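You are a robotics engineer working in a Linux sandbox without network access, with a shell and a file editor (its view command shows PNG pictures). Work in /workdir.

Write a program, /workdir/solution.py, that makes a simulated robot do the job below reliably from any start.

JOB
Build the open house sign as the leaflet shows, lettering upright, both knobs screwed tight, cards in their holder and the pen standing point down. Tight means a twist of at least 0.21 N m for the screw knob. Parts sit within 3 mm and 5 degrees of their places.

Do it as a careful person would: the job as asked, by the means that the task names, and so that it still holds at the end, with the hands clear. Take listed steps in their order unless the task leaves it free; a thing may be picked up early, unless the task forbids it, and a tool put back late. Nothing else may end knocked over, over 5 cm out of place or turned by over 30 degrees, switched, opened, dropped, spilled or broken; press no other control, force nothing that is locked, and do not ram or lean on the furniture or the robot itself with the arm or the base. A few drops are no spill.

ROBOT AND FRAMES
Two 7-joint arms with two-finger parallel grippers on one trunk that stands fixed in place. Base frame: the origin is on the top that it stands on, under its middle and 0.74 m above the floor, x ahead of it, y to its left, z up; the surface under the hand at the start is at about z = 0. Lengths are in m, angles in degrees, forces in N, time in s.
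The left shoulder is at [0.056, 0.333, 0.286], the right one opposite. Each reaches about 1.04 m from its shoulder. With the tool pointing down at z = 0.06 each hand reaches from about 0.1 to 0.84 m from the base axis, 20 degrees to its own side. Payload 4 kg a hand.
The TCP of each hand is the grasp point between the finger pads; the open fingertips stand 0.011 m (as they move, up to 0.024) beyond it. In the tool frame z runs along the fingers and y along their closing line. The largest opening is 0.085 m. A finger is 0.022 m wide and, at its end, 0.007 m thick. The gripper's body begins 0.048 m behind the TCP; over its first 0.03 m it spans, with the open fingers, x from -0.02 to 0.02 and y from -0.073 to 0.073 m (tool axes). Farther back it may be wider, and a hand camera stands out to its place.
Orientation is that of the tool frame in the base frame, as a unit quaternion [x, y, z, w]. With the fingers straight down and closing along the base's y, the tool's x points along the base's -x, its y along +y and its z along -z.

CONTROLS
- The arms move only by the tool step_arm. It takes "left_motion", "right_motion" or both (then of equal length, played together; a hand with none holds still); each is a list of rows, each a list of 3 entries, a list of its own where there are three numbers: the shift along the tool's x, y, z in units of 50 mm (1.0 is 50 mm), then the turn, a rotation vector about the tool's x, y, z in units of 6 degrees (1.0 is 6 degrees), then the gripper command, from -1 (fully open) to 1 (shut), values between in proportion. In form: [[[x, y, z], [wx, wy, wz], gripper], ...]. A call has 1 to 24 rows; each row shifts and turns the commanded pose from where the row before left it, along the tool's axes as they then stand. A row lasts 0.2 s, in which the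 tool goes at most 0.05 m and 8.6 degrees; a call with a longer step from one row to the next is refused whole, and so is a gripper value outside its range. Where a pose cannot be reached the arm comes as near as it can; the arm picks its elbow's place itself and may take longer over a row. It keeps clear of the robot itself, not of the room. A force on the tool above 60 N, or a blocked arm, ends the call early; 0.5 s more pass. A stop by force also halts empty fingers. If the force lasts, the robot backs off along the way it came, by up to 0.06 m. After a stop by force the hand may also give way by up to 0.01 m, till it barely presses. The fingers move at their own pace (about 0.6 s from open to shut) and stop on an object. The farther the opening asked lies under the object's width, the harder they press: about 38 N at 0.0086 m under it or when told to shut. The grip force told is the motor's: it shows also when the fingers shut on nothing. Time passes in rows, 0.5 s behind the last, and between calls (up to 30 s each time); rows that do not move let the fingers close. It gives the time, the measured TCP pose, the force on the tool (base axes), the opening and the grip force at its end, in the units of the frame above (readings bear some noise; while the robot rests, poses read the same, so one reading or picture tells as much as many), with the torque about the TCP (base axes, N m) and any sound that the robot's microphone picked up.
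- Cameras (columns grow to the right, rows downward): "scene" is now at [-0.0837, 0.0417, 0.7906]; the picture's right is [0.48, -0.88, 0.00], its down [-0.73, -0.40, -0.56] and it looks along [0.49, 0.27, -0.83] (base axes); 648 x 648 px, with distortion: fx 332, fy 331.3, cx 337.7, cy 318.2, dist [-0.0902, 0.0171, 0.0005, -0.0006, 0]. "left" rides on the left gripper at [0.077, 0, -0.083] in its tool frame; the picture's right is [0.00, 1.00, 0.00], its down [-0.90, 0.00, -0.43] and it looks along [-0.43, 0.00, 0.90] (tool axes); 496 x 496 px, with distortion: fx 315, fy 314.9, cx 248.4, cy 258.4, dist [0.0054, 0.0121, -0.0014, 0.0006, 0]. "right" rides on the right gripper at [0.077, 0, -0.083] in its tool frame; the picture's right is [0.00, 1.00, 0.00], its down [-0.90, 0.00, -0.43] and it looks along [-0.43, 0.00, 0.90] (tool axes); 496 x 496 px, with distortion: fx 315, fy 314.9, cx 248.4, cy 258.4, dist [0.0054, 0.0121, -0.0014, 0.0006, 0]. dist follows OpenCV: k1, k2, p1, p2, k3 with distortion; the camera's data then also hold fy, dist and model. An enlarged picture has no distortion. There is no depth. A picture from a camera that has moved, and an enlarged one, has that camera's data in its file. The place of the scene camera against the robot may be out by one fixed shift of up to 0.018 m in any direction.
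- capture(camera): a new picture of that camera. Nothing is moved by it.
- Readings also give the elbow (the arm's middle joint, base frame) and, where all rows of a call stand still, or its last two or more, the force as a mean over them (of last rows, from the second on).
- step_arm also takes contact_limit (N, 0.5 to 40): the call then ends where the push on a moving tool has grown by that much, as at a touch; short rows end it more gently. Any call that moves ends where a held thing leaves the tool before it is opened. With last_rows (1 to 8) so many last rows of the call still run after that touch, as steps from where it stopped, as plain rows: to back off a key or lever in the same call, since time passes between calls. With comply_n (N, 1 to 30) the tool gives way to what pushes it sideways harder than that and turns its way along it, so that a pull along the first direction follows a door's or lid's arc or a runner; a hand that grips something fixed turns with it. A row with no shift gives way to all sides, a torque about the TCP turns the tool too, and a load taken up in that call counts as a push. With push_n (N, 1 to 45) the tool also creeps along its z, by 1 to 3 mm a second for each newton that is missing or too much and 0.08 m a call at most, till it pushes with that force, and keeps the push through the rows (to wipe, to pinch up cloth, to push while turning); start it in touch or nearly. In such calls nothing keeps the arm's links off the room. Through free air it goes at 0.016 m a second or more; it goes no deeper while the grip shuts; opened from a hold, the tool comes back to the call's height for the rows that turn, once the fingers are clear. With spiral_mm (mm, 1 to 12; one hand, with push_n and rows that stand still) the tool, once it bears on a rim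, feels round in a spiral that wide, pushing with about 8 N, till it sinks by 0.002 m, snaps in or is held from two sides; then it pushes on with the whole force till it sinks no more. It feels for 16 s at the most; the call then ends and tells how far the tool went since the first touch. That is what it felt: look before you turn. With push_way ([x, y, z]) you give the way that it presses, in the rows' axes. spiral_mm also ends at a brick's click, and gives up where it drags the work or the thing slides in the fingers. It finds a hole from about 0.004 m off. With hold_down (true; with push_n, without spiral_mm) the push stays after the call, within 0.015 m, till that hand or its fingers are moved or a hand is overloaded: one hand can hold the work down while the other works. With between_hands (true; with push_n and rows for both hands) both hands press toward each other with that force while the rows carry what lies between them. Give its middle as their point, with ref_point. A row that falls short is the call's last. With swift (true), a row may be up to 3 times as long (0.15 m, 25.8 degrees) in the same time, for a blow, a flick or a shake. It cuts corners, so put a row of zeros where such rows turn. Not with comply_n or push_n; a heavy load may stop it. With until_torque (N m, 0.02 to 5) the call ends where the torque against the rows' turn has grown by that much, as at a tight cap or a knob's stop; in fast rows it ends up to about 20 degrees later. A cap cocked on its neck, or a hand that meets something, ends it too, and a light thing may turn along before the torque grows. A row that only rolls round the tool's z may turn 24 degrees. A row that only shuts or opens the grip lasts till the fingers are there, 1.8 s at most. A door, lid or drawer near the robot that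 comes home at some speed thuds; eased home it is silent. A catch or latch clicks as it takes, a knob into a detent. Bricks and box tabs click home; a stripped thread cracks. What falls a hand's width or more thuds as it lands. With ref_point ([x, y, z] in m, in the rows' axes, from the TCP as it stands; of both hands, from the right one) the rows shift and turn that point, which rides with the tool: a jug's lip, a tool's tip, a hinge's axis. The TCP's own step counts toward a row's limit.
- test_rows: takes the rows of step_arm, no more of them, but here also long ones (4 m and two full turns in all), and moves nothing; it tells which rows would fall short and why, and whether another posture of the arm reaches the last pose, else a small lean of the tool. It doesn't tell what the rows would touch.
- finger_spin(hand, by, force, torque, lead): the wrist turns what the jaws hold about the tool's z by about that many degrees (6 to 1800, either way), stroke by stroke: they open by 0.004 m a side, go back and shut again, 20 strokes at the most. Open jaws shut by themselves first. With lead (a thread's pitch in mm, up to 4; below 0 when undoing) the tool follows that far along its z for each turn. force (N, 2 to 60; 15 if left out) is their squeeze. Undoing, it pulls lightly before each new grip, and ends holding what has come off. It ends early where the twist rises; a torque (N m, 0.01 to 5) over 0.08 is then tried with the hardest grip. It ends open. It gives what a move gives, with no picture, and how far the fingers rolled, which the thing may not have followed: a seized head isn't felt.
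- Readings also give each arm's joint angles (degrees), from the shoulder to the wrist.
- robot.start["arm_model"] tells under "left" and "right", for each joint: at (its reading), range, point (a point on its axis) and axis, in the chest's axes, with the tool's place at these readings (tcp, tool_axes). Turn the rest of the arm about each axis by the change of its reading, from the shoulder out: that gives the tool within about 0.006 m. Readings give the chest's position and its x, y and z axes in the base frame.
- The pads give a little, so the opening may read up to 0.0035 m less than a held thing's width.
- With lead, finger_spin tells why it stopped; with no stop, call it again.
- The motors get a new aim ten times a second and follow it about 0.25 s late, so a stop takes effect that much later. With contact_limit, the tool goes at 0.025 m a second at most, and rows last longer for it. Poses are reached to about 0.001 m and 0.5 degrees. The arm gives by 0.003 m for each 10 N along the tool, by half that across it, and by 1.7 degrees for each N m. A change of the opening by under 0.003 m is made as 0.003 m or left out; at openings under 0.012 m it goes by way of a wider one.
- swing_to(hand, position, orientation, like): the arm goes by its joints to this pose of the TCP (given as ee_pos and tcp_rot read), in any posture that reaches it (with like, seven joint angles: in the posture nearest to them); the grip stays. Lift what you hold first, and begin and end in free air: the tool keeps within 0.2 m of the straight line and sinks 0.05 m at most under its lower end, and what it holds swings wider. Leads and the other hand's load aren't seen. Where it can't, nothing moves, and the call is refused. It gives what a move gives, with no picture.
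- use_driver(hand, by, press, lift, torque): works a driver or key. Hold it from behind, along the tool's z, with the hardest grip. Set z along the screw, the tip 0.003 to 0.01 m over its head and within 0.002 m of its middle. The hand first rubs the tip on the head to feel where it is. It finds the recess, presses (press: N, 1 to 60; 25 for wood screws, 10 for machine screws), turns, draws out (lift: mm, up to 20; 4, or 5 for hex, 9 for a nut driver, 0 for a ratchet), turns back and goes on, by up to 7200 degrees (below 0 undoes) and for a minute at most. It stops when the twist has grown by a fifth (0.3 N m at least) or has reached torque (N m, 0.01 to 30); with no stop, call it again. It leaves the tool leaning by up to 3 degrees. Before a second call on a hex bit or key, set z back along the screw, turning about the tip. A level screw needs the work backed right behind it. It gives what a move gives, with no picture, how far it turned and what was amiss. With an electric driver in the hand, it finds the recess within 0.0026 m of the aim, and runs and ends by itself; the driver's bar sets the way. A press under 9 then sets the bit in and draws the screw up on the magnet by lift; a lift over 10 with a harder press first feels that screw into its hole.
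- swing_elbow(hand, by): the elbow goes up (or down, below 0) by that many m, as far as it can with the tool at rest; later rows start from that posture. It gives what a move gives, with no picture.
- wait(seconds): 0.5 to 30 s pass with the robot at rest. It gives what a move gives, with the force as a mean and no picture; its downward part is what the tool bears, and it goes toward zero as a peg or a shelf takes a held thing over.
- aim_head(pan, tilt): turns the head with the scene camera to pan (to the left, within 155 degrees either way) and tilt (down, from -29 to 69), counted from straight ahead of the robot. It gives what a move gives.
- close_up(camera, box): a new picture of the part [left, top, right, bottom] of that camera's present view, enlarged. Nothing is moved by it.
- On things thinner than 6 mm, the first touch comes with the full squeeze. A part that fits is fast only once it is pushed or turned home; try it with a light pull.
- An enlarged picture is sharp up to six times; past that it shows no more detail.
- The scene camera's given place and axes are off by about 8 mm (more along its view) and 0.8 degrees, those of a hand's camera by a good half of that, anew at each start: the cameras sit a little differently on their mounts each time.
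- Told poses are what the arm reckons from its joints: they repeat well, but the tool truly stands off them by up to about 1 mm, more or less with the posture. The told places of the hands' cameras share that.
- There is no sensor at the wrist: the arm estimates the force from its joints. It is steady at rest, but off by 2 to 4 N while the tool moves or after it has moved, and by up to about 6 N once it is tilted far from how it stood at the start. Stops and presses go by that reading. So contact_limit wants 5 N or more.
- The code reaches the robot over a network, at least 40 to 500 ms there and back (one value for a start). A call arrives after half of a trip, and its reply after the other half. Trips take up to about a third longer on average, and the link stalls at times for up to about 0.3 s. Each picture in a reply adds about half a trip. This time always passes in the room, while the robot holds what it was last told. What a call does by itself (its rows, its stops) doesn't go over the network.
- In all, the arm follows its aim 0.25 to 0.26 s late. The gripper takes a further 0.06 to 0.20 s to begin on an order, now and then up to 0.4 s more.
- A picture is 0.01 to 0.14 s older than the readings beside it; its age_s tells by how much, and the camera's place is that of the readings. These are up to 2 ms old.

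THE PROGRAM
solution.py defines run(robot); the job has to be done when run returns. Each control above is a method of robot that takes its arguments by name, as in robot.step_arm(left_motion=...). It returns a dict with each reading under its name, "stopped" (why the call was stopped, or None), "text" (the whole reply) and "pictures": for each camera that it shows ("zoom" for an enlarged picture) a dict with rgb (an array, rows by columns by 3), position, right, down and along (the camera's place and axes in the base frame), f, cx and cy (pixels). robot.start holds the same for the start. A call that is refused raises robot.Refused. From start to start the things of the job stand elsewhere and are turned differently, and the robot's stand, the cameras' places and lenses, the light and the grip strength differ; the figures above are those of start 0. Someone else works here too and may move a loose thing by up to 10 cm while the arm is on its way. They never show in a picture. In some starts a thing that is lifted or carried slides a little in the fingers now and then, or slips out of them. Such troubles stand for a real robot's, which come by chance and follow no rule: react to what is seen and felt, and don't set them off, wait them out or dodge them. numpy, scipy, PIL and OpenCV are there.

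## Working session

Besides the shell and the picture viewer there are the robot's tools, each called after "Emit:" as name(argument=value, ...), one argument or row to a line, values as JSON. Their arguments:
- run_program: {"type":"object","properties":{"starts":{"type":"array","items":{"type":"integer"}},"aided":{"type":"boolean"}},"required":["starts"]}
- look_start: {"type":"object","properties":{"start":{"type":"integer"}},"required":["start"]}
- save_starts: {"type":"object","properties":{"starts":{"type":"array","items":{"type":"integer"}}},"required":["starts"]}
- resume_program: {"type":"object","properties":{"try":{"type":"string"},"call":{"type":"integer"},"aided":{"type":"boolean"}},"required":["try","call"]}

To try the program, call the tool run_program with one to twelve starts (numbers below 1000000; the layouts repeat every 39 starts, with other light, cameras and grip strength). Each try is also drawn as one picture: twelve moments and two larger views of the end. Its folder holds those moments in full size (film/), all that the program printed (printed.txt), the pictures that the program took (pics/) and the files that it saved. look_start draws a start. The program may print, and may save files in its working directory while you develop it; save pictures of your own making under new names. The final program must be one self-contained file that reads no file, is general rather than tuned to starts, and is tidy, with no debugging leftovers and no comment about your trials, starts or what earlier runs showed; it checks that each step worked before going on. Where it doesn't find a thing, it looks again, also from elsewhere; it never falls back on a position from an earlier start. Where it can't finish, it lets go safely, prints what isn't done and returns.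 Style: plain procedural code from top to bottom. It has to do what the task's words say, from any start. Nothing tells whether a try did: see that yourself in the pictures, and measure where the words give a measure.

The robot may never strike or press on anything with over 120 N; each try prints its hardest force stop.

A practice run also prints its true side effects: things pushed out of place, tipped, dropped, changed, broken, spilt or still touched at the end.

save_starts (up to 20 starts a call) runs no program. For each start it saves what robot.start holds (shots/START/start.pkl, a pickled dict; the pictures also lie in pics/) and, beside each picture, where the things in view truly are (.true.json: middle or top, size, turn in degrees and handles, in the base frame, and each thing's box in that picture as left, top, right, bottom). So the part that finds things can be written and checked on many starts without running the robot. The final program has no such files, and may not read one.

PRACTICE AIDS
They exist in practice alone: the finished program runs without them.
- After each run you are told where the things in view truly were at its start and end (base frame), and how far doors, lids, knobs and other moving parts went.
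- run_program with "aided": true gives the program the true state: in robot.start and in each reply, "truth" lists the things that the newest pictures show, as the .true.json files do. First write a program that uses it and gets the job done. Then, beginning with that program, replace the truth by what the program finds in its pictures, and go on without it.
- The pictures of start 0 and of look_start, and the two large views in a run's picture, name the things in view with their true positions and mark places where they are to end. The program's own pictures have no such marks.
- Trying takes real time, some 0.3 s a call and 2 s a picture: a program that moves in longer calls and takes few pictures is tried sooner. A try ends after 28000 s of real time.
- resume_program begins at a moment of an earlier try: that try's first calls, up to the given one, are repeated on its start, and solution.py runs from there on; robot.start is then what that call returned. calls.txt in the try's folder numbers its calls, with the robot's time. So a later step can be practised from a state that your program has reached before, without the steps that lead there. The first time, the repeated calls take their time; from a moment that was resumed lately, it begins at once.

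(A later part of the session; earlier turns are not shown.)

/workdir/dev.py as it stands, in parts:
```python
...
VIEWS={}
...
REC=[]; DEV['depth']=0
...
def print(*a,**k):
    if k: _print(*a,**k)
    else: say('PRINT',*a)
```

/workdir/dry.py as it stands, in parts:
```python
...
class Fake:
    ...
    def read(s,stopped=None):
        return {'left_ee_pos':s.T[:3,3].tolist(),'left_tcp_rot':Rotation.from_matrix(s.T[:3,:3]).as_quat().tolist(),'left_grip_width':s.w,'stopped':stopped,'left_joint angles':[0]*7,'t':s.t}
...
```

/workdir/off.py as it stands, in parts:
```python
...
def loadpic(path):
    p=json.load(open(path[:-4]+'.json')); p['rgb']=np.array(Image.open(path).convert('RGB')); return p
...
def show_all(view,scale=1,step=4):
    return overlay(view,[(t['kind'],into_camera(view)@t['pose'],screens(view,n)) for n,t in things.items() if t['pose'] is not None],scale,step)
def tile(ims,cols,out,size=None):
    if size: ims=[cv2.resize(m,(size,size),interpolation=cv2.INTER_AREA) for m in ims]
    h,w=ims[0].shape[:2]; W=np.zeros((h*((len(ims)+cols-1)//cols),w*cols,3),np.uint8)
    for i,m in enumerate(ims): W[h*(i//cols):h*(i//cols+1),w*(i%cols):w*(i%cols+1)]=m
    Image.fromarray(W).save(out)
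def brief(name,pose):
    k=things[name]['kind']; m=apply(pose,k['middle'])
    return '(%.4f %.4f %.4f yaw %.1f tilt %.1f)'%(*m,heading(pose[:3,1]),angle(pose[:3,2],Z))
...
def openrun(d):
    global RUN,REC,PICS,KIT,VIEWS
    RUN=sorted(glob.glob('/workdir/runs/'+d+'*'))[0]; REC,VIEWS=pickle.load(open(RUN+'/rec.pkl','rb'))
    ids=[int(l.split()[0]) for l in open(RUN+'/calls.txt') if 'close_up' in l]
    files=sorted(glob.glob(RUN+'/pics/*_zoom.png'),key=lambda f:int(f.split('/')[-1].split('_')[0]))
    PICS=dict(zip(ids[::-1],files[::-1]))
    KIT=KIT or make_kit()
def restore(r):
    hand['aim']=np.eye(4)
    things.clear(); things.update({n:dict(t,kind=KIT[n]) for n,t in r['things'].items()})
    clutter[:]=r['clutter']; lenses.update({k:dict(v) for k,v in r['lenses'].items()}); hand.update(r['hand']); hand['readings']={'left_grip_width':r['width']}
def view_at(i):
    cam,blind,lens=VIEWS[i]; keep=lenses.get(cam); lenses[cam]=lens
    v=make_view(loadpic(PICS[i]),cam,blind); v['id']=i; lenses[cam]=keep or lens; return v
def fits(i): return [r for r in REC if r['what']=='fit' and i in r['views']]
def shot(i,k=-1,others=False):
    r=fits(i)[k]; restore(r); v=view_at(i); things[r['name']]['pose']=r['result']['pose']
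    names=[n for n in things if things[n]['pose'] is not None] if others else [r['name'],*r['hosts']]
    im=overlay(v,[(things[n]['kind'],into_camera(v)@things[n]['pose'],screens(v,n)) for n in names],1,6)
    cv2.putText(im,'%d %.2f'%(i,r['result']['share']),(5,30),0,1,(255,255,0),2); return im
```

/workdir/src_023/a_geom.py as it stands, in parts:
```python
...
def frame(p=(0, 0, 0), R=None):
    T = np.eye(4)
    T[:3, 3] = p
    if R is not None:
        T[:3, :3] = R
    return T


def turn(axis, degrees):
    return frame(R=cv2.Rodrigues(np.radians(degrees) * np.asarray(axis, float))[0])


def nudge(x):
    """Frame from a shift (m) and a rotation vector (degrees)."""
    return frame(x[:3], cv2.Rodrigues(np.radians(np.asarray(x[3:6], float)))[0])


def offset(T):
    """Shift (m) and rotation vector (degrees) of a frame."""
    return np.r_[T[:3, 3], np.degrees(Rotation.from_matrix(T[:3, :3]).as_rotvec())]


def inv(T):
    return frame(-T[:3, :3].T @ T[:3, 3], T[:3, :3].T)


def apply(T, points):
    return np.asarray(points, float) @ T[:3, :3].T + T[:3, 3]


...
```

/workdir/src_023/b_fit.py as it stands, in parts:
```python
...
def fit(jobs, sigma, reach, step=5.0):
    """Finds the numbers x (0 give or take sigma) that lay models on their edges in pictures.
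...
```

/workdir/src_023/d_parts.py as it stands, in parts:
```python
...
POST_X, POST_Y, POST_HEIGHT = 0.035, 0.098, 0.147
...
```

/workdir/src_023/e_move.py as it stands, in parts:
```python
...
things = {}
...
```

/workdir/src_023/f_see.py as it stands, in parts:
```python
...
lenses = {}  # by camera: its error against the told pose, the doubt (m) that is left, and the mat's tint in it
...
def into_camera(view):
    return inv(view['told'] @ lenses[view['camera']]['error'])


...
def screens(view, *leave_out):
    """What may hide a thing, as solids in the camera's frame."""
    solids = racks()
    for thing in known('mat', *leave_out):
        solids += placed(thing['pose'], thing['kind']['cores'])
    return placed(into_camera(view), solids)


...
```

View /workdir/a.png

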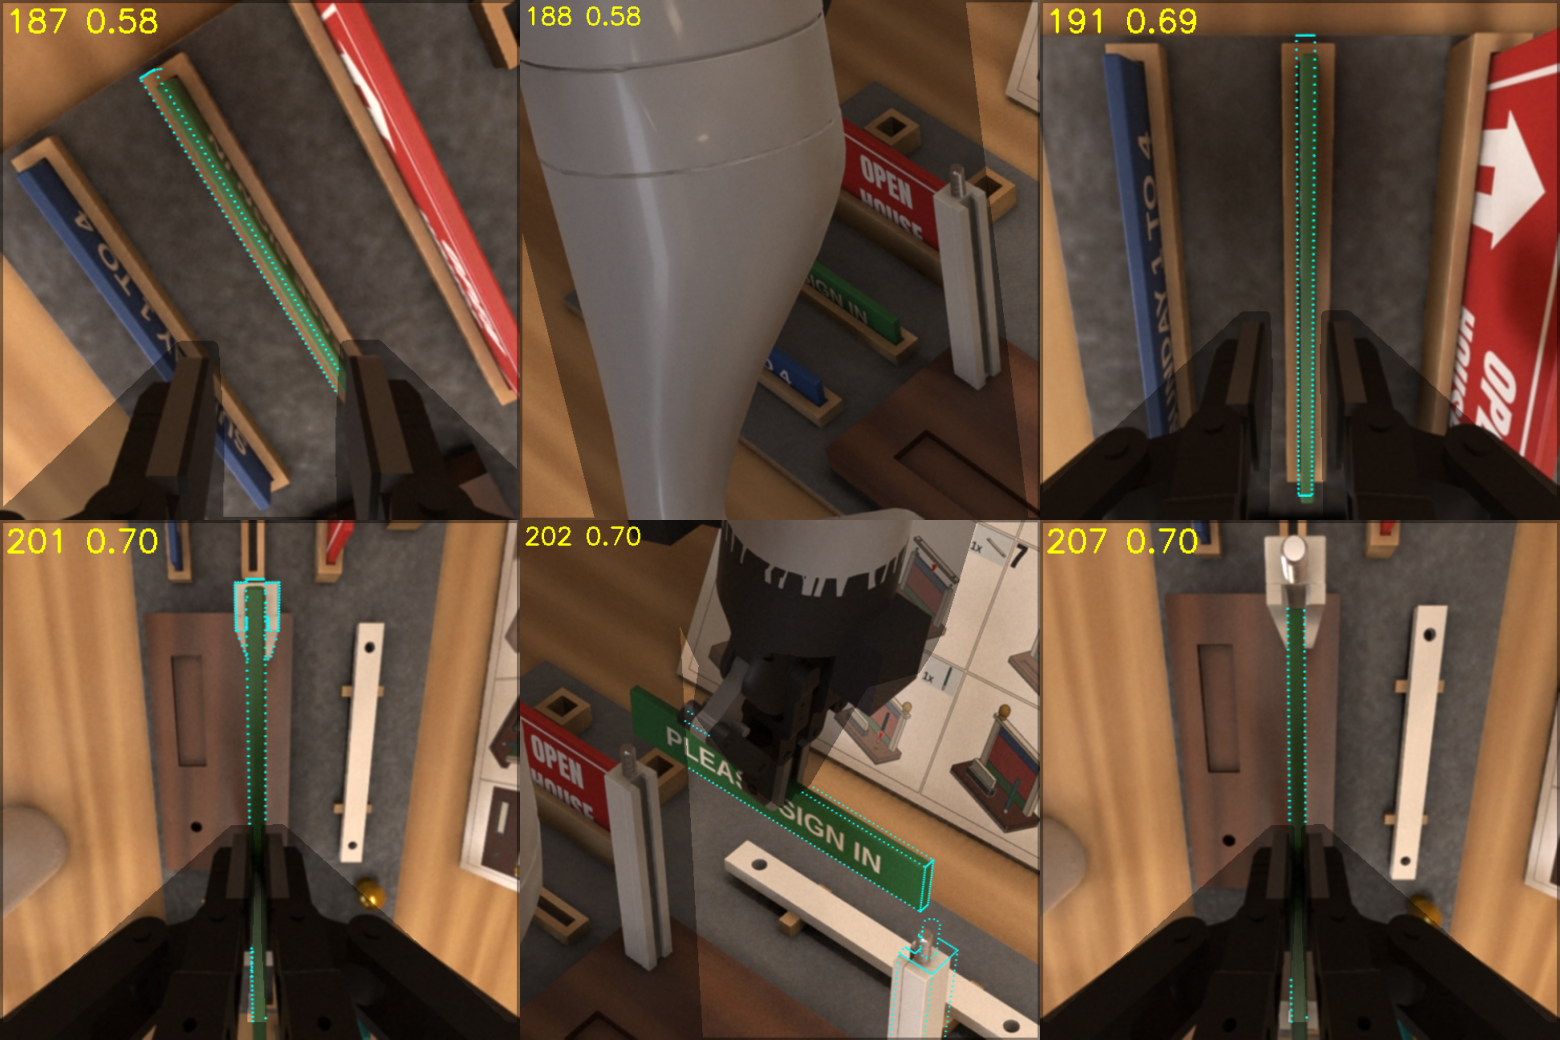

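```bash
cd /workdir && grep -h "calibrate" runs/023_start59/log.txt; cat > /tmp/k.py <<'E'
exec(open('/workdir/off.py').read())
for run in ('023_start59','023_start67','023_start41','023_start55','023_start64','023_start0'):
    openrun(run); r=[r for r in REC if r['what']=='bring' and r['name']=='green strip'][0]; restore(r)
    heads=[i for i in VIEWS if VIEWS[i][0]=='scene' and i<=r['call']]
    v0=[view_at(i) for i in heads[:2]]; last=view_at(heads[-1])
    post=[x for x in REC if x['what']=='fit' and x['name']=='first post'][-1]; v1=view_at(post['views'][-1])
    E0=lenses['scene']['error'].copy(); pts=np.array([apply(things[p]['pose'],[0,0,.16]) for p in ('first post','second post')]+[things['base']['pose'][:3,3]])
    def world(E): return apply(last['told']@E0@inv(E)@inv(last['told']),pts)-pts
    print(run,heads[:2],offset(E0)*[1e3,1e3,1e3,1,1,1], [brief(p,things[p]['pose']) for p in ('base','first post','second post')])
    for sig,reach in ((.01,.006),(.005,.002)):
        jobs=[(v,things[n]['kind'],(lambda v,n:lambda x:inv(nudge(x))@into_camera(v)@things[n]['pose'])(v,n),screens(v,n)) for v,n in [(v0[0],'mat'),(v0[1],'base'),(last,'second post'),(v1,'first post')]]
        x,t=fit(jobs,[sig]*3+[sig*100]*3,reach); lenses['scene']['error']=lenses['scene']['error']@nudge(x); print('   ',(t[:,1]/t[:,0]).round(2),offset(lenses['scene']['error'])*[1e3,1e3,1e3,1,1,1],(world(lenses['scene']['error'])*1e3).round(1).tolist())
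E
python /tmp/k.py
```

```text
 11  22.1 calibrate 0.62 [-2.  -0.1 -7.3  0.3  0.4  0.1] 
 11  22.1 calibrate 0.87 [-1.   0.6 -5.3  0.3  0.4  0.4] (0.2944 0.4394 0.0210 y90.1 t0.0)
 22  51.2 calibrate 0.91 [ 1.1 -0.7 -4.6  0.2  0.2  0.4] (0.2948 0.4398 0.0210 y90.1 t0.0) err[-0.2 -0.2  0. ] T[y-90 t0]
 22  51.2 calibrate 0.91 [ 0.8 -0.9 -4.6  0.2  0.3  0.4] (0.2948 0.4398 0.0210 y90.0 t0.0) err[-0.2 -0.2  0. ] T[y-90 t0]
 26  56.7 calibrate 0.75 [-17.3  21.4 -15.3   0.9   0.8  -1. ] (0.2948 0.4398 0.0210 y90.0 t0.0)
 26  56.7 calibrate 0.76 [-17.8  21.4 -15.1   0.9   0.9  -1. ] (0.2948 0.4398 0.0210 y90.0 t0.0)
023_start59 [25, 26] [-17.848  21.399 -15.108   0.871   0.864  -1.016] ['(0.2948 0.4398 0.0210 yaw 90.0 tilt 0.0)', '(0.3304 0.3413 0.1086 yaw 90.3 tilt 0.1)', '(0.3302 0.5375 0.1091 yaw -90.0 tilt 0.1)']
    [0.69 0.69  nan 0.48] [ -9.631  24.548 -16.017   1.069   0.376  -1.029] [[-0.4, 1.5, -0.2], [0.7, 1.5, -1.6], [0.4, 0.5, -0.9]]
    [0.68 0.67  nan 0.57] [ -5.862  26.469 -16.922   1.188   0.143  -0.991] [[-0.2, 2.4, -0.6], [1.3, 2.3, -2.8], [1.0, 0.8, -1.8]]
023_start67 [25, 26] [-13.004  29.203   5.29    1.667   0.826   0.051] ['(0.2446 0.3403 0.0210 yaw 90.0 tilt 0.0)', '(0.2798 0.2427 0.1082 yaw 90.4 tilt 0.1)', '(0.2790 0.4381 0.1079 yaw -90.8 tilt 0.4)']
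    [0.77 0.77 0.35 0.44] [-9.275 29.121 -0.393  1.68   0.524  0.199] [[2.1, 1.8, -4.3], [2.3, 1.8, -5.2], [2.8, 1.1, -4.9]]
    [0.78 0.78 0.38 0.49] [-7.282 29.23  -1.58   1.7    0.373  0.176] [[2.4, 2.1, -5.2], [2.9, 2.1, -6.4], [3.4, 1.2, -6.0]]
023_start41 [25, 26] [13.99   4.434  6.307 -0.055 -0.86  -0.88 ] ['(0.2955 0.3397 0.0210 yaw 90.1 tilt 0.0)', '(0.3309 0.2418 0.1087 yaw 90.4 tilt 0.2)', '(0.3300 0.4394 0.1077 yaw -90.9 tilt 1.5)']
    [0.62 0.62 0.62 0.32] [14.063  3.269  4.951 -0.136 -0.852 -0.792] [[0.5, 0.5, -1.1], [0.2, 0.5, -1.1], [0.6, 0.4, -1.2]]
    [0.62 0.62 0.61 0.32] [14.034  3.314  4.909 -0.134 -0.849 -0.791] [[0.5, 0.5, -1.2], [0.2, 0.5, -1.2], [0.6, 0.5, -1.2]]
023_start55 [25, 26] [-2.     6.784  4.273  0.213  0.025 -0.051] ['(0.2949 0.4408 0.0210 yaw 90.0 tilt 0.0)', '(0.3297 0.3434 0.1075 yaw 90.5 tilt 0.2)', '(0.3291 0.5397 0.1092 yaw -90.0 tilt 0.2)']
    [0.9  0.83  nan 0.84] [ 1.016  5.524  3.727  0.134 -0.159  0.042] [[-0.1, 0.5, -0.5], [0.0, 0.5, -1.0], [0.4, 0.2, -0.8]]
    [0.9  0.83  nan 0.85] [ 1.095  5.157  3.655  0.113 -0.165  0.041] [[-0.1, 0.5, -0.6], [0.0, 0.5, -1.0], [0.5, 0.2, -0.9]]
023_start64 [24, 25] [-5.177 -0.957  9.759 -0.609  0.42   0.02 ] ['(0.2448 0.3894 0.0210 yaw 90.0 tilt 0.0)', '(0.2796 0.2909 0.1077 yaw 90.0 tilt 0.1)', '(0.2803 0.4871 0.1094 yaw -90.3 tilt 0.1)']
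    [0.84 0.79 0.87 0.83] [ 0.52  -0.136  8.564 -0.546  0.049  0.099] [[-0.1, 1.1, -0.6], [0.4, 1.1, -1.7], [0.6, 0.3, -1.3]]
    [0.84 0.79 0.88 0.84] [ 0.632  0.001  8.535 -0.538  0.042  0.101] [[-0.1, 1.1, -0.6], [0.5, 1.1, -1.7], [0.6, 0.3, -1.3]]
023_start0 [24, 25] [-1.967 13.129  3.951  1.278  0.058  0.141] ['(0.2445 0.3895 0.0210 yaw 90.0 tilt 0.0)', '(0.2793 0.2909 0.1090 yaw 90.2 tilt 0.0)', '(0.2803 0.4873 0.1076 yaw -90.1 tilt 1.1)']
    [0.69 0.61 0.84 0.57] [ 4.992 15.943  4.547  1.457 -0.381  0.134] [[-0.3, 1.3, 0.4], [0.6, 1.3, -1.0], [0.2, 0.4, -0.3]]
    [0.7  0.6  0.82 0.57] [ 5.08  16.013  4.633  1.461 -0.385  0.122] [[-0.3, 1.4, 0.5], [0.6, 1.3, -0.9], [0.1, 0.4, -0.2]]/tmp/k.py:12: RuntimeWarning: invalid value encountered in divide
  x,t=fit(jobs,[sig]*3+[sig*100]*3,reach); lenses['scene']['error']=lenses['scene']['error']@nudge(x); print('   ',(t[:,1]/t[:,0]).round(2),offset(lenses['scene']['error'])*[1e3,1e3,1e3,1,1,1],(world(lenses['scene']['error'])*1e3).round(1).tolist())
```

```bash
cd /workdir && cat > /tmp/k.py <<'E'
exec(open('/workdir/off.py').read())
ims=[]
for run in ('023_start67','023_start64'):
    openrun(run); r=[r for r in REC if r['what']=='bring'][0]; restore(r)
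    heads=[i for i in VIEWS if VIEWS[i][0]=='scene']
    for i in heads[:2]: ims.append(cv2.resize(show_all(view_at(i),2,6),(800,800),interpolation=cv2.INTER_AREA))
tile(ims,2,'a.png')
E
python /tmp/k.py
```

```text
(no output)
```

View /workdir/a.png

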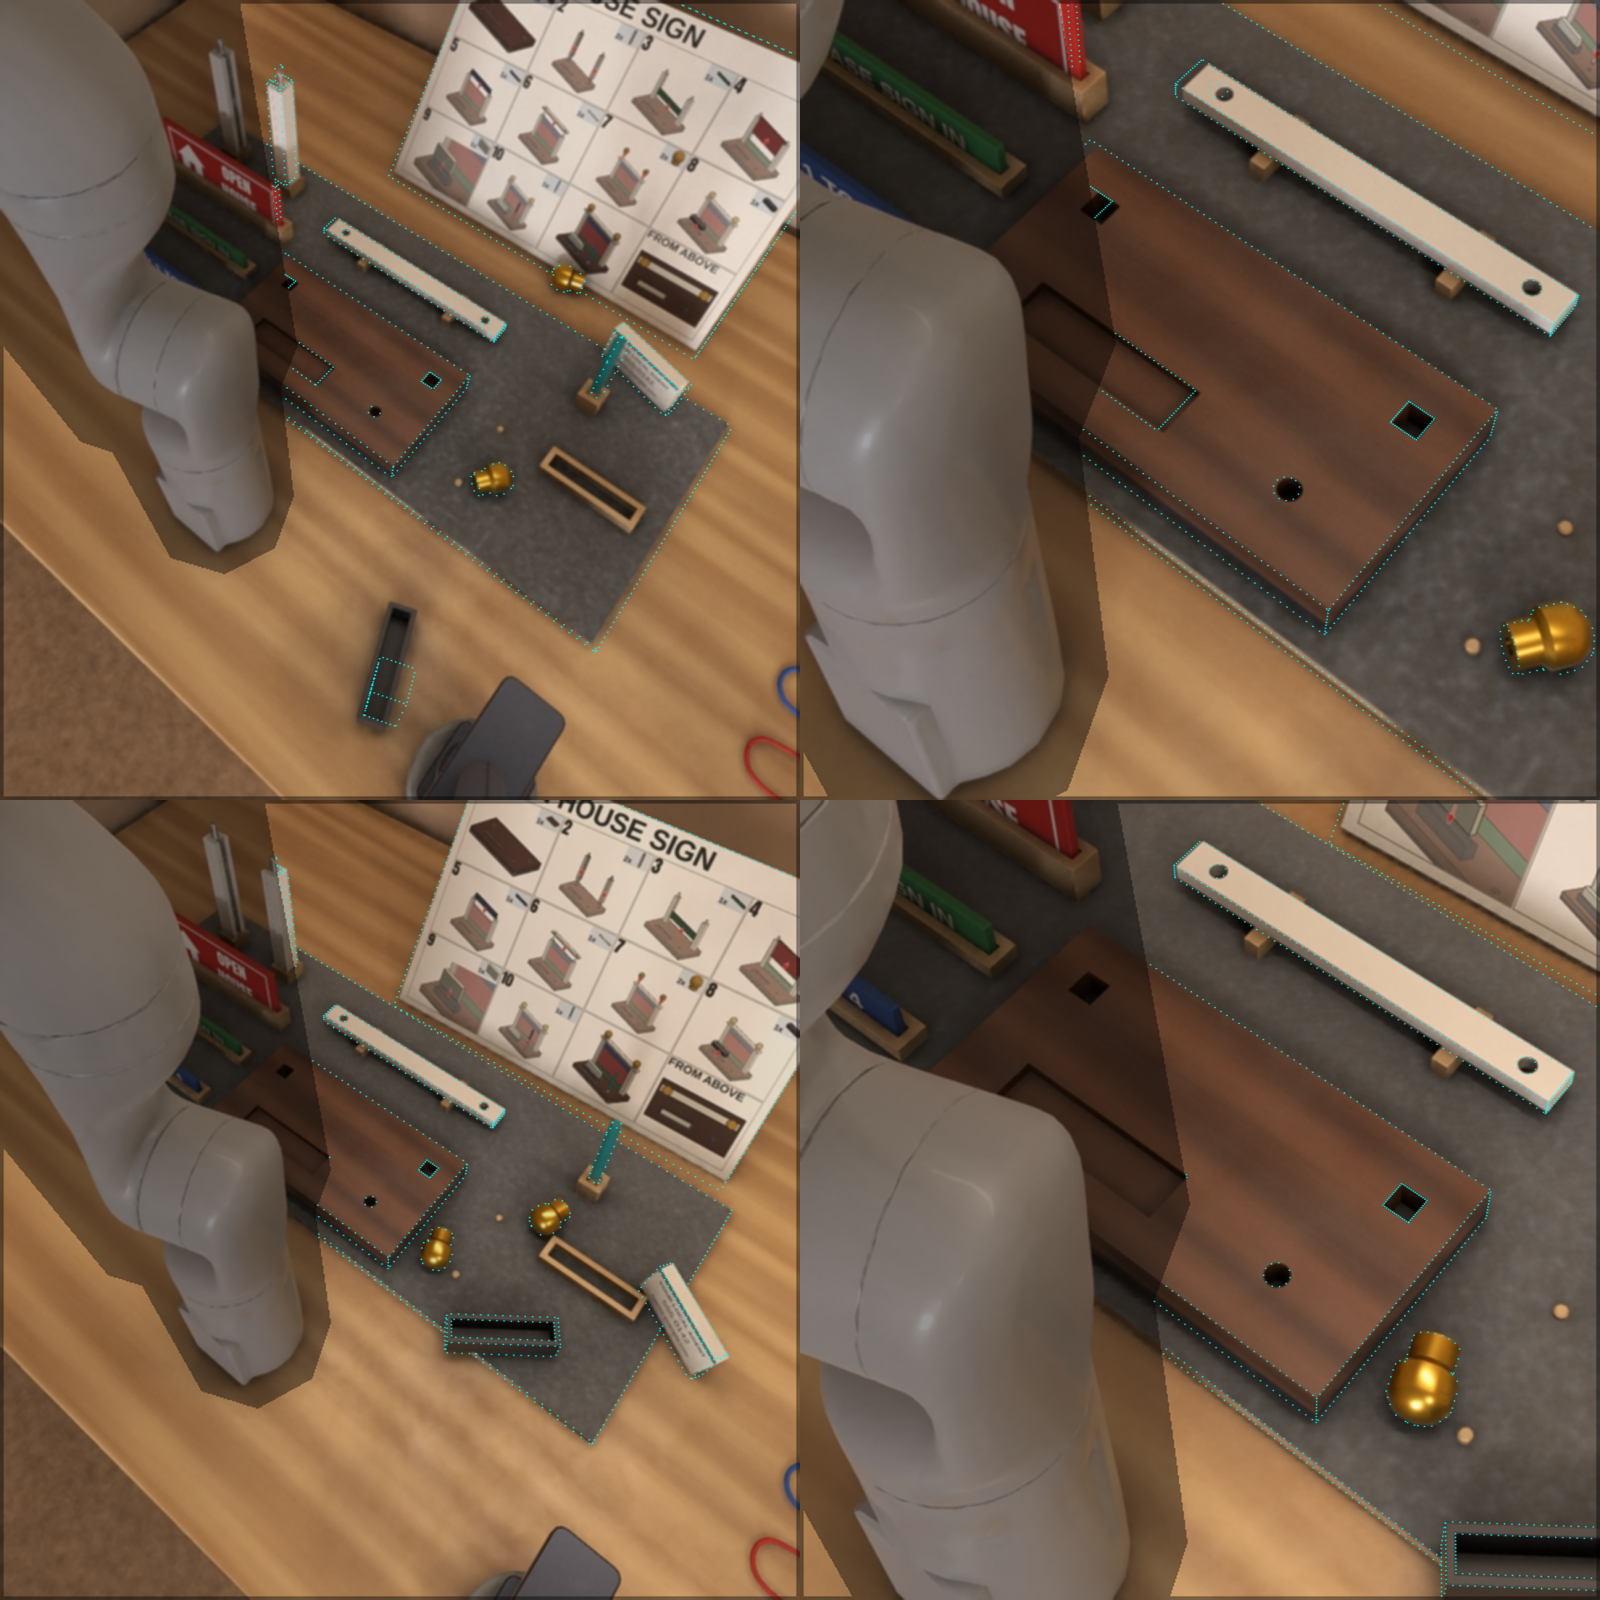

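```bash
cd /workdir && f(){ sed -n "/$2/,/$3/p" runs/023_start$1/log.txt | grep -v " n [2-9] \| n 10 " | sed 's/  */ /g' | cut -c1-175 | head -$4; }; echo == 0; f 0 "=== bring rail" "END" 30; echo == 55;  f 55 "=== bring first post" "=== bring green" 44
```

```text
== 0
362 568.2 === bring rail
367 574.9 fit rail pic 366 n 1 sh 0.80 p 0.53 (0.3796 0.3891 0.0248 y90.0 t0.3) err[-0.4 -0.9 -0.2] T[y-90 t0] 
367 574.9 fit rail pic 366 n 1 sh 0.81 p 0.64 (0.3796 0.3908 0.0248 y90.0 t0.2) err[-0.4 0.8 -0.2] T[y-90 t0] 
367 574.9 fit rail pic 366 n 1 sh 0.80 p 0.64 (0.3796 0.3907 0.0250 y90.0 t0.0) err[-0.4 0.7 0. ] T[y-90 t0] 
367 574.9 plan rail cost 1.4 tool (0.380 0.409 0.041 lean 6 cam 90) grasp [ 0. -18. 21.] to [0.279, 0.389, 0.181] t0 0.1s
370 582.2 fit rail pic 370 n 1 sh 0.88 p 0.79 (0.3799 0.3894 0.0250 y90.0 t0.0) err[-0.1 -0.6 0. ] T[y-90 t0] 
370 582.2 plan rail cost -3.1 tool (0.380 0.407 0.041 lean 6 cam 90) grasp [ 0. -18. 21.] to [0.279, 0.389, 0.181] t0 0.1s
374 587.8 grip 0.000 -> 0.0221 38.2
378 592.1 swing [10.7, -8.6, 20.2, 126.0, 9.6, 61.3, -85.2] -> [-6.9, -7.5, 4.3, 125.3, 7.4, 61.2, -82.3]
382 595.7 fit rail pic 381 n 1 sh 0.51 p 0.68 (0.2784 0.3884 0.2217 y90.1 t0.4) err[ 0.4 -2.6 0.7] T[y-90 t1] host 0.53
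382 595.7 fit rail pic 381 n 46 sh 0.67 p 0.79 (0.2784 0.3928 0.2092 y90.0 t0.4) err[ 0.4 1.8 -11.8] T[y-90 t1] 
382 595.7 fit rail pic 381 n 1 sh 0.70 p 0.73 (0.2784 0.3928 0.2084 y90.1 t0.7) err[ 0.4 1.8 -12.6] T[y-90 t1] host 0.56
382 595.7 load moved [ 3. 0.3 12.1 0.4 0.5 -0.1] host shift [-0.1 0.4 0. ] w 0.0221
385 601.3 stop: step_arm contact F [1.3, -0.1, 1.2] w 0.0221
386 604.5 lowered short 1.0 (0.279 0.404 0.215 lean 6 cam 90) F [1.2, -0.5, 2.0]
387 605.5 grip 0.031 -> 0.0309 0.1
391 608.1 fit rail pic 390 n 1 sh 0.35 p 0.80 (0.2801 0.3889 0.1867 y89.7 t0.4) err[ 1.1 0.9 -10.3] T[y-90 t5] 
391 608.1 fit rail pic 390 n 1 sh 0.59 p 0.81 (0.2981 0.4290 0.0511 y-90.4 t1.1) err[ 19.1 41. -145.9] T[y-90 t5] 
391 608.1 fit rail pic 390 n 1 sh 0.57 p 0.81 (0.2981 0.4295 0.0510 y-90.5 t0.0) err[ 19.1 41.5 -146. ] T[y-90 t5] 
391 608.1 NOT IN PLACE rail [ 19.1 40.4 -135. 0. -0. 179.4]
Traceback (most recent call last):
 File "solution.py", line 1868, in run
 else: pickle.dump(robot.start['pictures'],open('first.pkl','wb')); _run(Spy(robot))
 ~~~~^^^^^^^^^^^^
 File "solution.py", line 1777, in run
 build()
 ~~~~~^^
 File "solution.py", line 1763, in build
 bring(name, goals_for, in_place)
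 ~~~~~^^^^^^^^^^^^^^^^^^^^^^^^^^^
== 55
145 244.0 === bring first post
150 251.9 fit first post pic 149 n 1 sh 0.70 p 0.53 (0.4544 0.6510 0.1007 y89.8 t0.2) err[-0.6 1. -0.3] T[y90 t0] 
150 251.9 fit first post pic 149 n 36 sh 0.70 p 0.53 (0.4546 0.6507 0.1014 y91.3 t0.4) err[-0.4 0.7 0.4] T[y90 t0] 
150 251.9 fit first post pic 149 n 1 sh 0.74 p 0.53 (0.4545 0.6512 0.1014 y89.9 t0.2) err[-0.5 1.2 0.4] T[y90 t0] 
150 251.9 fit first post pic 149 n 1 sh 0.59 p 0.53 (0.4533 0.6499 0.0985 y91.8 t0.0) err[-1.7 -0.1 -2.5] T[y90 t0] 
150 251.9 plan first post cost 0.6 tool (0.453 0.650 0.154 lean 0 cam 2) grasp [ 0. 0. 130.] to [0.33, 0.343, 0.034] t0 0.0s
152 258.6 swing [-55.2, 32.5, -27.4, 77.9, 15.0, 73.1, 25.8] -> [-40.1, 29.6, -1.1, 78.8, 0.4, 71.5, 37.4]
154 261.8 fit first post pic 154 n 1 sh 0.74 p 0.35 (0.4530 0.6513 0.0985 y91.3 t0.0) err[-2. 1.3 -2.5] T[y90 t0] 
154 261.8 plan first post cost -3.7 tool (0.453 0.651 0.154 lean 0 cam 1) grasp [ 0. 0. 130.] to [0.33, 0.343, 0.034] t0 0.0s
158 267.4 grip 0.000 -> 0.0200 22.5
165 274.3 fit first post pic 164 n 1 sh 0.87 p 0.63 (0.3306 0.3440 0.1428 y89.9 t0.7) err[-0.4 1. -0.2] T[y89 t1] host 0.86
165 274.3 load moved [ 0.9 -0.8 -2.3 -0.3 0.5 -0.2] host shift [0.6 0.2 0. ] w 0.02
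168 277.2 stop: step_arm contact F [1.2, -0.8, 2.8] w 0.02
169 280.1 lowered short 3.0 (0.329 0.342 0.165 lean 1 cam -0) F [1.3, -0.8, 2.5]
170 281.1 grip 0.029 -> 0.0293 0.1
174 283.9 fit first post pic 173 n 1 sh 0.82 p 0.75 (0.3297 0.3434 0.1085 y90.5 t0.2) err[-0.3 1.4 -0.5] T[y90 t0] 
174 283.9 in place first post [ 0.1 0.4 0. -0.1 -0.1 0.5]
174 283.9 === bring second post
179 290.3 fit second post pic 178 n 1 sh 0.30 p 0.16 (0.4575 0.7429 0.0982 y-92.5 t0.7) err[ 2.5 2.9 -2.8] T[y-90 t0] 
179 290.3 fit second post pic 178 n 36 sh 0.51 p 0.26 (0.4543 0.7410 0.0978 y-179.7 t0.2) err[-0.7 1. -3.2] T[y-90 t0] 
179 290.3 fit second post pic 178 n 1 sh 0.80 p 0.24 (0.4542 0.7410 0.1012 y-179.6 t0.3) err[-0.8 1. 0.2] T[y-90 t0] 
179 290.3 fit second post pic 178 n 1 sh 0.65 p 0.23 (0.4530 0.7399 0.0985 y-179.9 t0.0) err[-2. -0.1 -2.5] T[y-90 t0] 
179 290.3 plan second post cost 0.6 tool (0.453 0.740 0.154 lean 0 cam 0) grasp [ 0. 0. 130.] to [0.33, 0.539, 0.034] t0 0.0s
182 296.5 fit second post pic 182 n 1 sh 0.66 p 0.30 (0.4534 0.7412 0.0985 y-179.8 t0.0) err[-1.6 1.2 -2.5] T[y-90 t0] 
182 296.5 plan second post cost -3.7 tool (0.453 0.741 0.154 lean 0 cam 0) grasp [ 0. 0. 130.] to [0.33, 0.539, 0.034] t0 0.0s
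186 302.1 grip 0.000 -> 0.0200 22.9
193 310.4 fit second post pic 192 n 1 sh 0.62 p 0.08 (0.3287 0.5399 0.1396 y-90.2 t1.0) err[-0.3 -1.1 -4.4] T[y0 t0] host 0.88
193 310.4 fit second post pic 192 n 46 sh 0.74 p 0.07 (0.3287 0.5398 0.1410 y-90.2 t1.4) err[-0.3 -1.2 -3. ] T[y0 t0] 
193 310.4 fit second post pic 192 n 1 sh 0.75 p 0.09 (0.3286 0.5404 0.1419 y-90.2 t1.2) err[-0.4 -0.6 -2.1] T[y0 t0] host 0.89
193 310.4 load moved [ 0.1 -0.3 -1.9 -0. 1.2 -0. ] host shift [-0.3 0.2 0. ] w 0.02
196 316.7 lowered short -1.0 (0.330 0.539 0.161 lean 1 cam 90) F [-1.3, -0.3, 7.4]
197 318.1 grip 0.029 -> 0.0293 0.0
201 321.2 fit second post pic 200 n 1 sh 0.76 p 0.38 (0.3291 0.5397 0.1102 y-90.0 t0.2) err[-0.9 1.7 1.2] T[y0 t0] 
201 321.2 in place second post [ 0.6 -0.9 1.7 0. 0.2 0. ]
201 321.2 === bring green strip
```

```bash
cd /workdir && cat > /tmp/k.py <<'E'
exec(open('/workdir/off.py').read())
ims=[]
openrun('023_start0'); ims+=[shot(381,0),shot(382,0),shot(381),shot(382)]
openrun('023_start55'); ims+=[shot(178),shot(179),shot(182),shot(192)]
tile(ims,4,'a.png',450)
E
python /tmp/k.py
```

```text
(no output)
```

View /workdir/a.png

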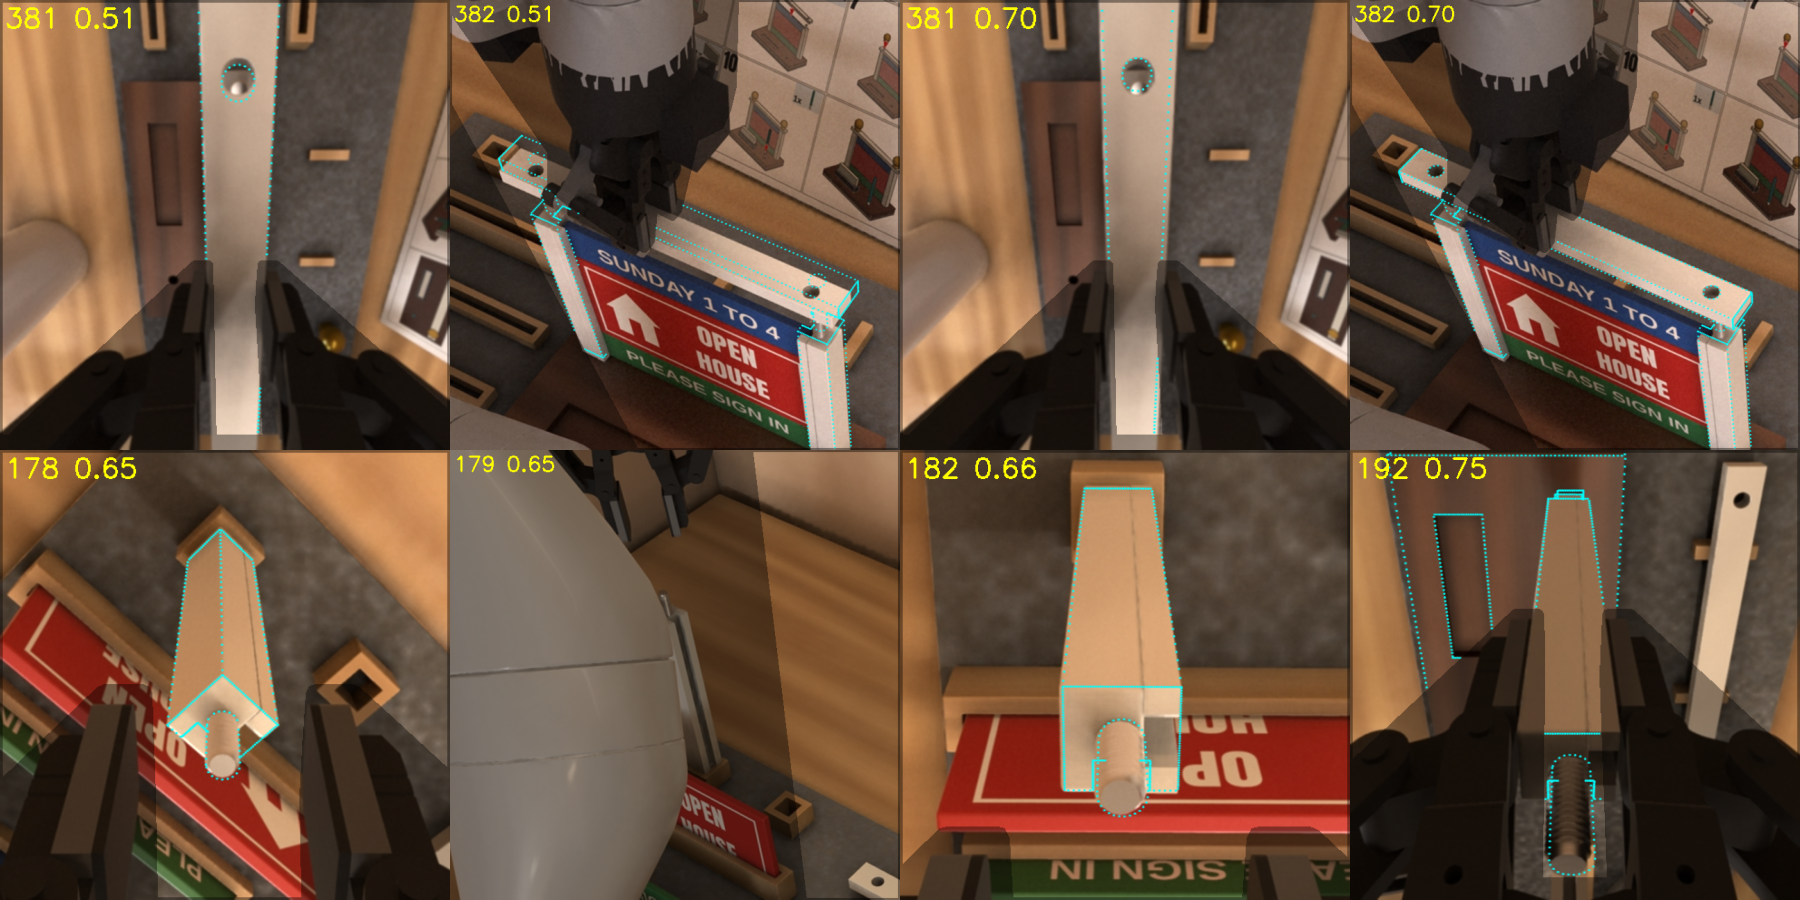

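```bash
cd /workdir && cat > /tmp/k.py <<'E'
exec(open('/workdir/off.py').read())
openrun('023_start0'); r=fits(382)[0]; restore(r); things['rail']['pose']=r['result']['pose']
B=things['base']['pose']; things['first post']['pose']=B@frame([POST_X,-POST_Y,0]); things['second post']['pose']=B@frame([POST_X,POST_Y,0])@turn(Z,180)
v=view_at(382); p=loadpic(PICS[382]); print({k:x for k,x in p.items() if k!='rgb'}); p=loadpic(PICS[25]); print({k:x for k,x in p.items() if k!='rgb'})
print([t for t in r['truth'] if t['name'] in('cap rail','grooved post')])
Image.fromarray(show_all(v,2,6)).save('a.png')
E
python /tmp/k.py
```

```text
{'position': [-0.0837, 0.0417, 0.7906], 'right': [0.479, -0.8778, 0.0], 'down': [-0.7276, -0.3971, -0.5593], 'along': [0.491, 0.2679, -0.829], 'f': 1820.8, 'cx': 640.4, 'cy': 515.9, 'age_s': 0.14}
{'position': [-0.0837, 0.0417, 0.7906], 'right': [0.479, -0.8778, 0.0], 'down': [-0.7276, -0.3971, -0.5593], 'along': [0.491, 0.2679, -0.8289], 'f': 1474.2, 'cx': 578.9, 'cy': 217.9, 'age_s': 0.133}
[{'name': 'grooved post', 'centre': [0.28, 0.488, 0.109], 'size': [0.02, 0.02, 0.184], 'yaw': -90.0, 'tilt': 0, 'foot_top_z': [0.017, 0.201]}, {'name': 'grooved post', 'centre': [0.28, 0.291, 0.109], 'size': [0.02, 0.02, 0.184], 'yaw': 90.0, 'tilt': 0, 'foot_top_z': [0.017, 0.201]}, {'name': 'cap rail', 'centre': [0.278, 0.391, 0.221], 'size': [0.236, 0.022, 0.01], 'yaw': -90.0, 'tilt': 1, 'foot_top_z': [0.214, 0.227]}]
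```

View /workdir/a.png

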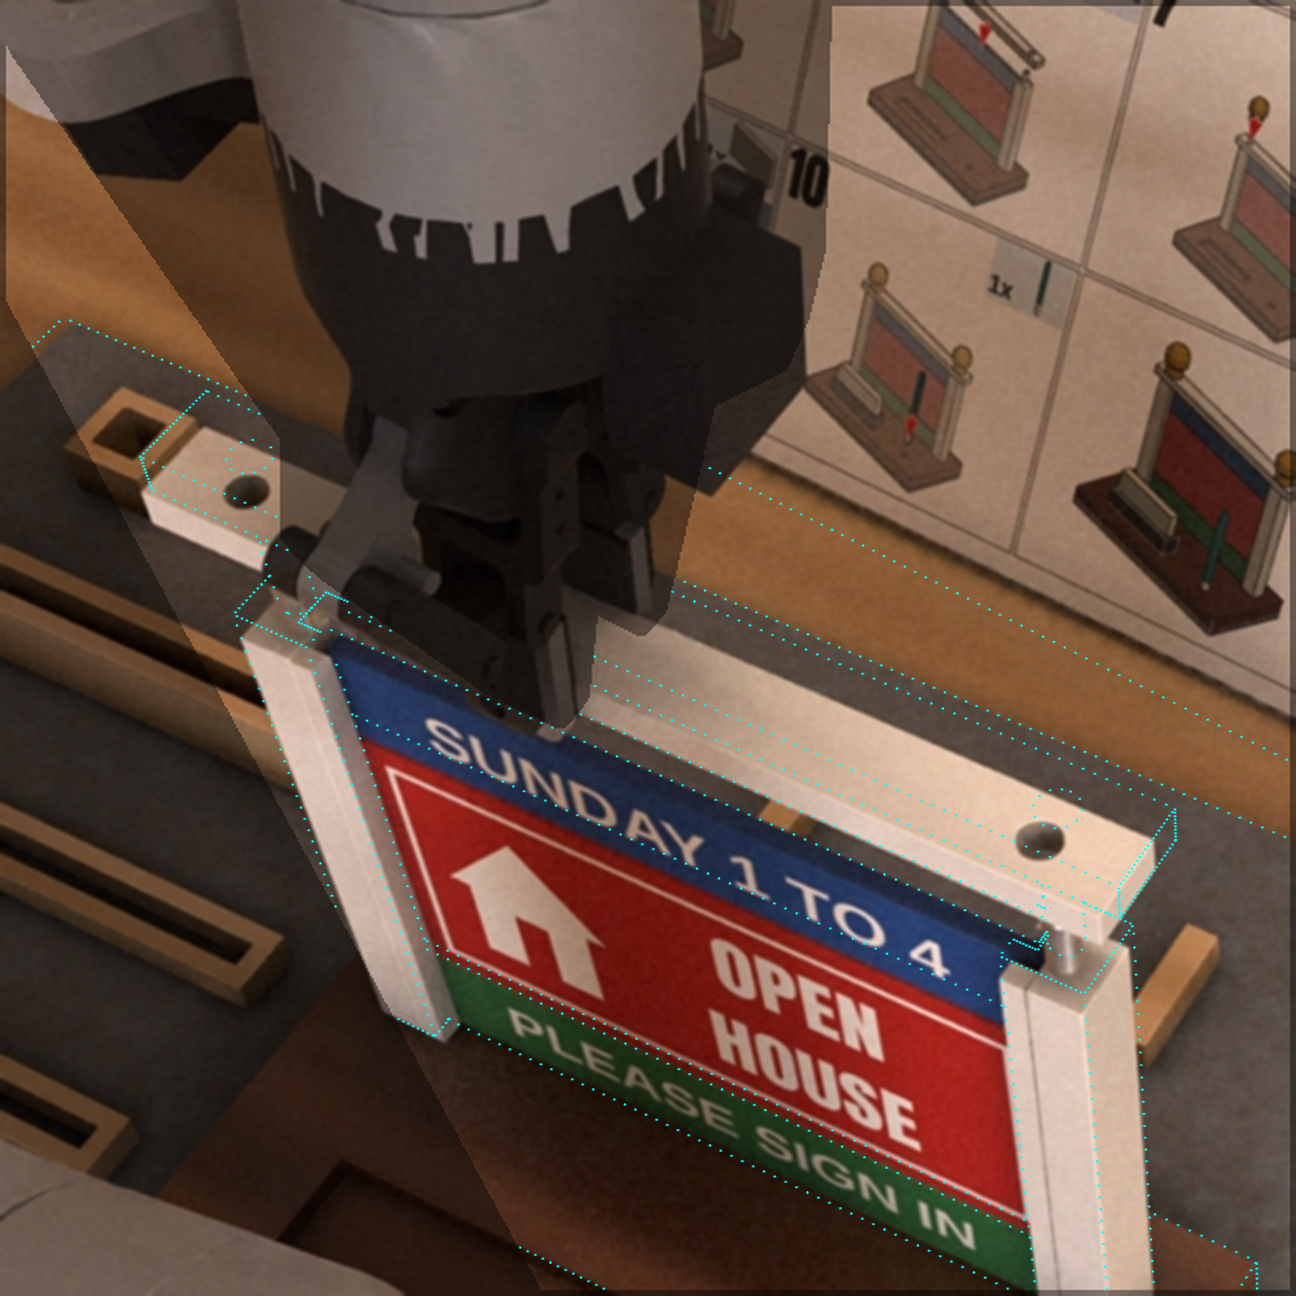

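```bash
cd /workdir && g(){ grep -n -m$2 -B$3 -A$4 "left the tool; the comm.*F" runs/023_start$1/log.txt | grep -v " n [2-9] \| n 10 \|PRINT\|TROUBLE in move" | sed 's/  */ /g;s/^[0-9]*[-:]//;s/stopped in.*one//' | cut -c1-170; }; echo == 7; g 7 1 3 8; echo == 66; g 66 1 2 7; echo == 51; g 51 2 2 9; echo == 54; g 54 1 2 12; grep -v close_up runs/023_start7/calls.txt | sed -n '/^19[89]/,/^203/p' | cut -c1-200
```

```text
== 7
194 294.5 fit green strip pic 194 n 1 sh 0.83 p 0.89 (0.3250 0.6448 0.0230 y89.9 t0.0) err[ 0. -0.2 0. ] T[y-90 t0] 
194 294.5 plan green strip cost 2.2 tool (0.325 0.639 0.050 lean 9 cam 90) grasp [ 0. -6. 42.] to [0.331, 0.39, 0.034] t0 0.1s
198 299.9 grip 0.000 -> 0.0060 23.9
201 302.6 stop: step_arm  F [0.7, 0.5, 0.4] w 0.0
201 302.6 SOUND ['thud']
209 311.9 fit green strip pic 208 n 1 sh 0.29 p 0.01 (0.3558 0.5282 0.2446 y88.7 t0.6) err[ 8.8 -52.8 206.6] T[y-91 t10] 
209 311.9 fit green strip pic 208 n 1 sh 0.83 p 0.75 (0.3444 0.5819 0.0224 y-92.6 t1.4) err[ -2.6 0.9 -15.6] T[y-91 t10] 
209 311.9 fit green strip pic 208 n 1 sh 0.83 p 0.77 (0.3442 0.5817 0.0230 y-92.7 t0.0) err[ -2.8 0.7 -15. ] T[y-91 t10] 
== 66
339 527.9 plan blue strip cost -0.5 tool (0.208 0.644 0.050 lean 0 cam 89) grasp [ 0. 0. 42.] to [0.28, 0.39, 0.15] t0 0.1s
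343 533.5 grip 0.000 -> 0.0064 24.9
345 534.7 stop: step_arm  F [0.0, 0.0, -0.6] w 0.0
353 543.0 fit blue strip pic 352 n 1 sh 0.43 p 0.02 (0.2086 0.6453 0.1918 y89.5 t0.1) err[ -1.4 0.3 168.8] T[y-90 t0] 
353 543.0 fit blue strip pic 352 n 1 sh 0.93 p 0.64 (0.2104 0.6451 0.0219 y89.9 t3.4) err[ 0.4 0.1 -1.1] T[y-90 t0] 
353 543.0 fit blue strip pic 352 n 1 sh 0.90 p 0.73 (0.2097 0.6451 0.0230 y90.0 t0.0) err[-0.3 0.1 0. ] T[y-90 t0] 
== 51
 74 141.9 plan second knob cost 18.4 tool (0.520 0.406 0.035 lean 20 cam -138) grasp [ 0. 17.5 19.3] to [0.275, 0.067, 0.023] t90 0.0s
 78 147.8 grip 0.000 -> 0.0299 40.9
 81 150.2 stop: step_arm  F [-1.4, -0.3, 1.5] w 0.0
 81 150.2 SOUND ['thud']
 87 160.9 swing [31.8, 19.1, 42.2, 84.1, -14.1, 76.1, 10.8] -> [2.7, 16.9, 0.5, 83.0, 0.3, 74.6, -2.4]
 90 164.7 fit second knob pic 89 n 1 sh 0.24 p 0.03 (0.5024 0.3115 0.1725 y78.4 t91.6) err[-19.6 -40.5 157.5] T[y143 t90] 
 90 164.7 fit second knob pic 89 n 1 sh 0.79 p 0.96 (0.5215 0.3524 0.0168 y-128.0 t90.6) err[-0.5 0.4 1.8] T[y143 t90] 
 90 164.7 fit second knob pic 89 n 1 sh 0.61 p 0.96 (0.5210 0.3525 0.0147 y-127.9 t90.0) err[-1. 0.5 -0.3] T[y143 t90] 
-
378 758.4 plan second knob cost -4.0 tool (0.266 0.050 0.047 lean 0 cam -58) grasp [ 0. 0. 39.] to [0.329, 0.438, 0.191] t0 0.5s
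382 764.9 grip 0.000 -> 0.0299 41.0
385 768.0 stop: step_arm  F [-0.1, -0.5, 1.2] w 0.0
385 768.0 SOUND ['thud']
393 776.1 fit second knob pic 392 n 1 sh 0.30 p 0.03 (0.3360 0.1453 0.2769 y31.5 t0.4) err[ 6. -96.7 66.9] T[y34 t0] 
393 776.1 fit second knob pic 392 n 1 sh 0.69 p 0.97 (0.3114 0.1004 0.0160 y91.0 t0.8) err[ -2.6 -0.6 -11. ] T[y148 t0] 
393 776.1 NOT IN PLACE second knob [ -18.2 -338.1 -193.7 -0.7 0.3 1. ]
393 776.1 plan second knob cost 5.3 tool (0.306 0.101 0.036 lean 1 cam 1) grasp [-0. 5. 39.] to [0.329, 0.438, 0.191] t0 0.2s
== 54
113 212.9 plan second knob cost 34.1 tool (0.529 0.378 0.032 lean 26 cam 5) grasp [0. 8.5 7.3] to [0.149, 0.78, 0.015] t90 0.2s
117 218.5 grip 0.000 -> 0.0320 28.0
118 218.5 stop: step_arm  F [0.1, -0.4, -1.4] w 0.0
126 227.2 fit second knob pic 125 n 1 sh 0.35 p 0.26 (0.5333 0.3746 0.0624 y-10.6 t126.2) err[ 12.3 -17.4 47.4] T[y78 t90] 
126 227.2 fit second knob pic 125 n 1 sh 0.78 p 0.96 (0.5210 0.3925 0.0160 y-11.9 t89.6) err[-0. 0.5 1. ] T[y78 t90] 
126 227.2 fit second knob pic 125 n 1 sh 0.75 p 0.96 (0.5205 0.3925 0.0147 y-12.3 t90.0) err[-0.5 0.5 -0.3] T[y78 t90] 
126 227.2 plan second knob cost 14.7 tool (0.522 0.392 0.032 lean 8 cam -12) grasp [ 0. 16.9 19.8] to [0.436, 0.577, 0.023] t90 5.6s
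129 236.7 fit second knob pic 129 n 1 sh 0.87 p 0.95 (0.5208 0.3925 0.0147 y-12.7 t90.0) err[-0.2 0.5 -0.3] T[y78 t90] 
129 236.7 plan second knob cost 10.6 tool (0.522 0.392 0.032 lean 8 cam -13) grasp [ 0. 16.9 19.8] to [0.436, 0.577, 0.023] t90 0.0s
133 241.9 grip 0.000 -> 0.0296 27.4
140 249.0 fit second knob pic 139 n 1 sh 0.75 p 0.89 (0.4449 0.5597 0.0511 y-59.7 t89.9) err[-0.1 0.7 0.1] T[y30 t90] 
198 299.9 s step_arm
199 301.0 s step_arm
200 302.6 s step_arm
201 303.8 s step_arm
202 304.9 s wait
203 305.9 s wait
```

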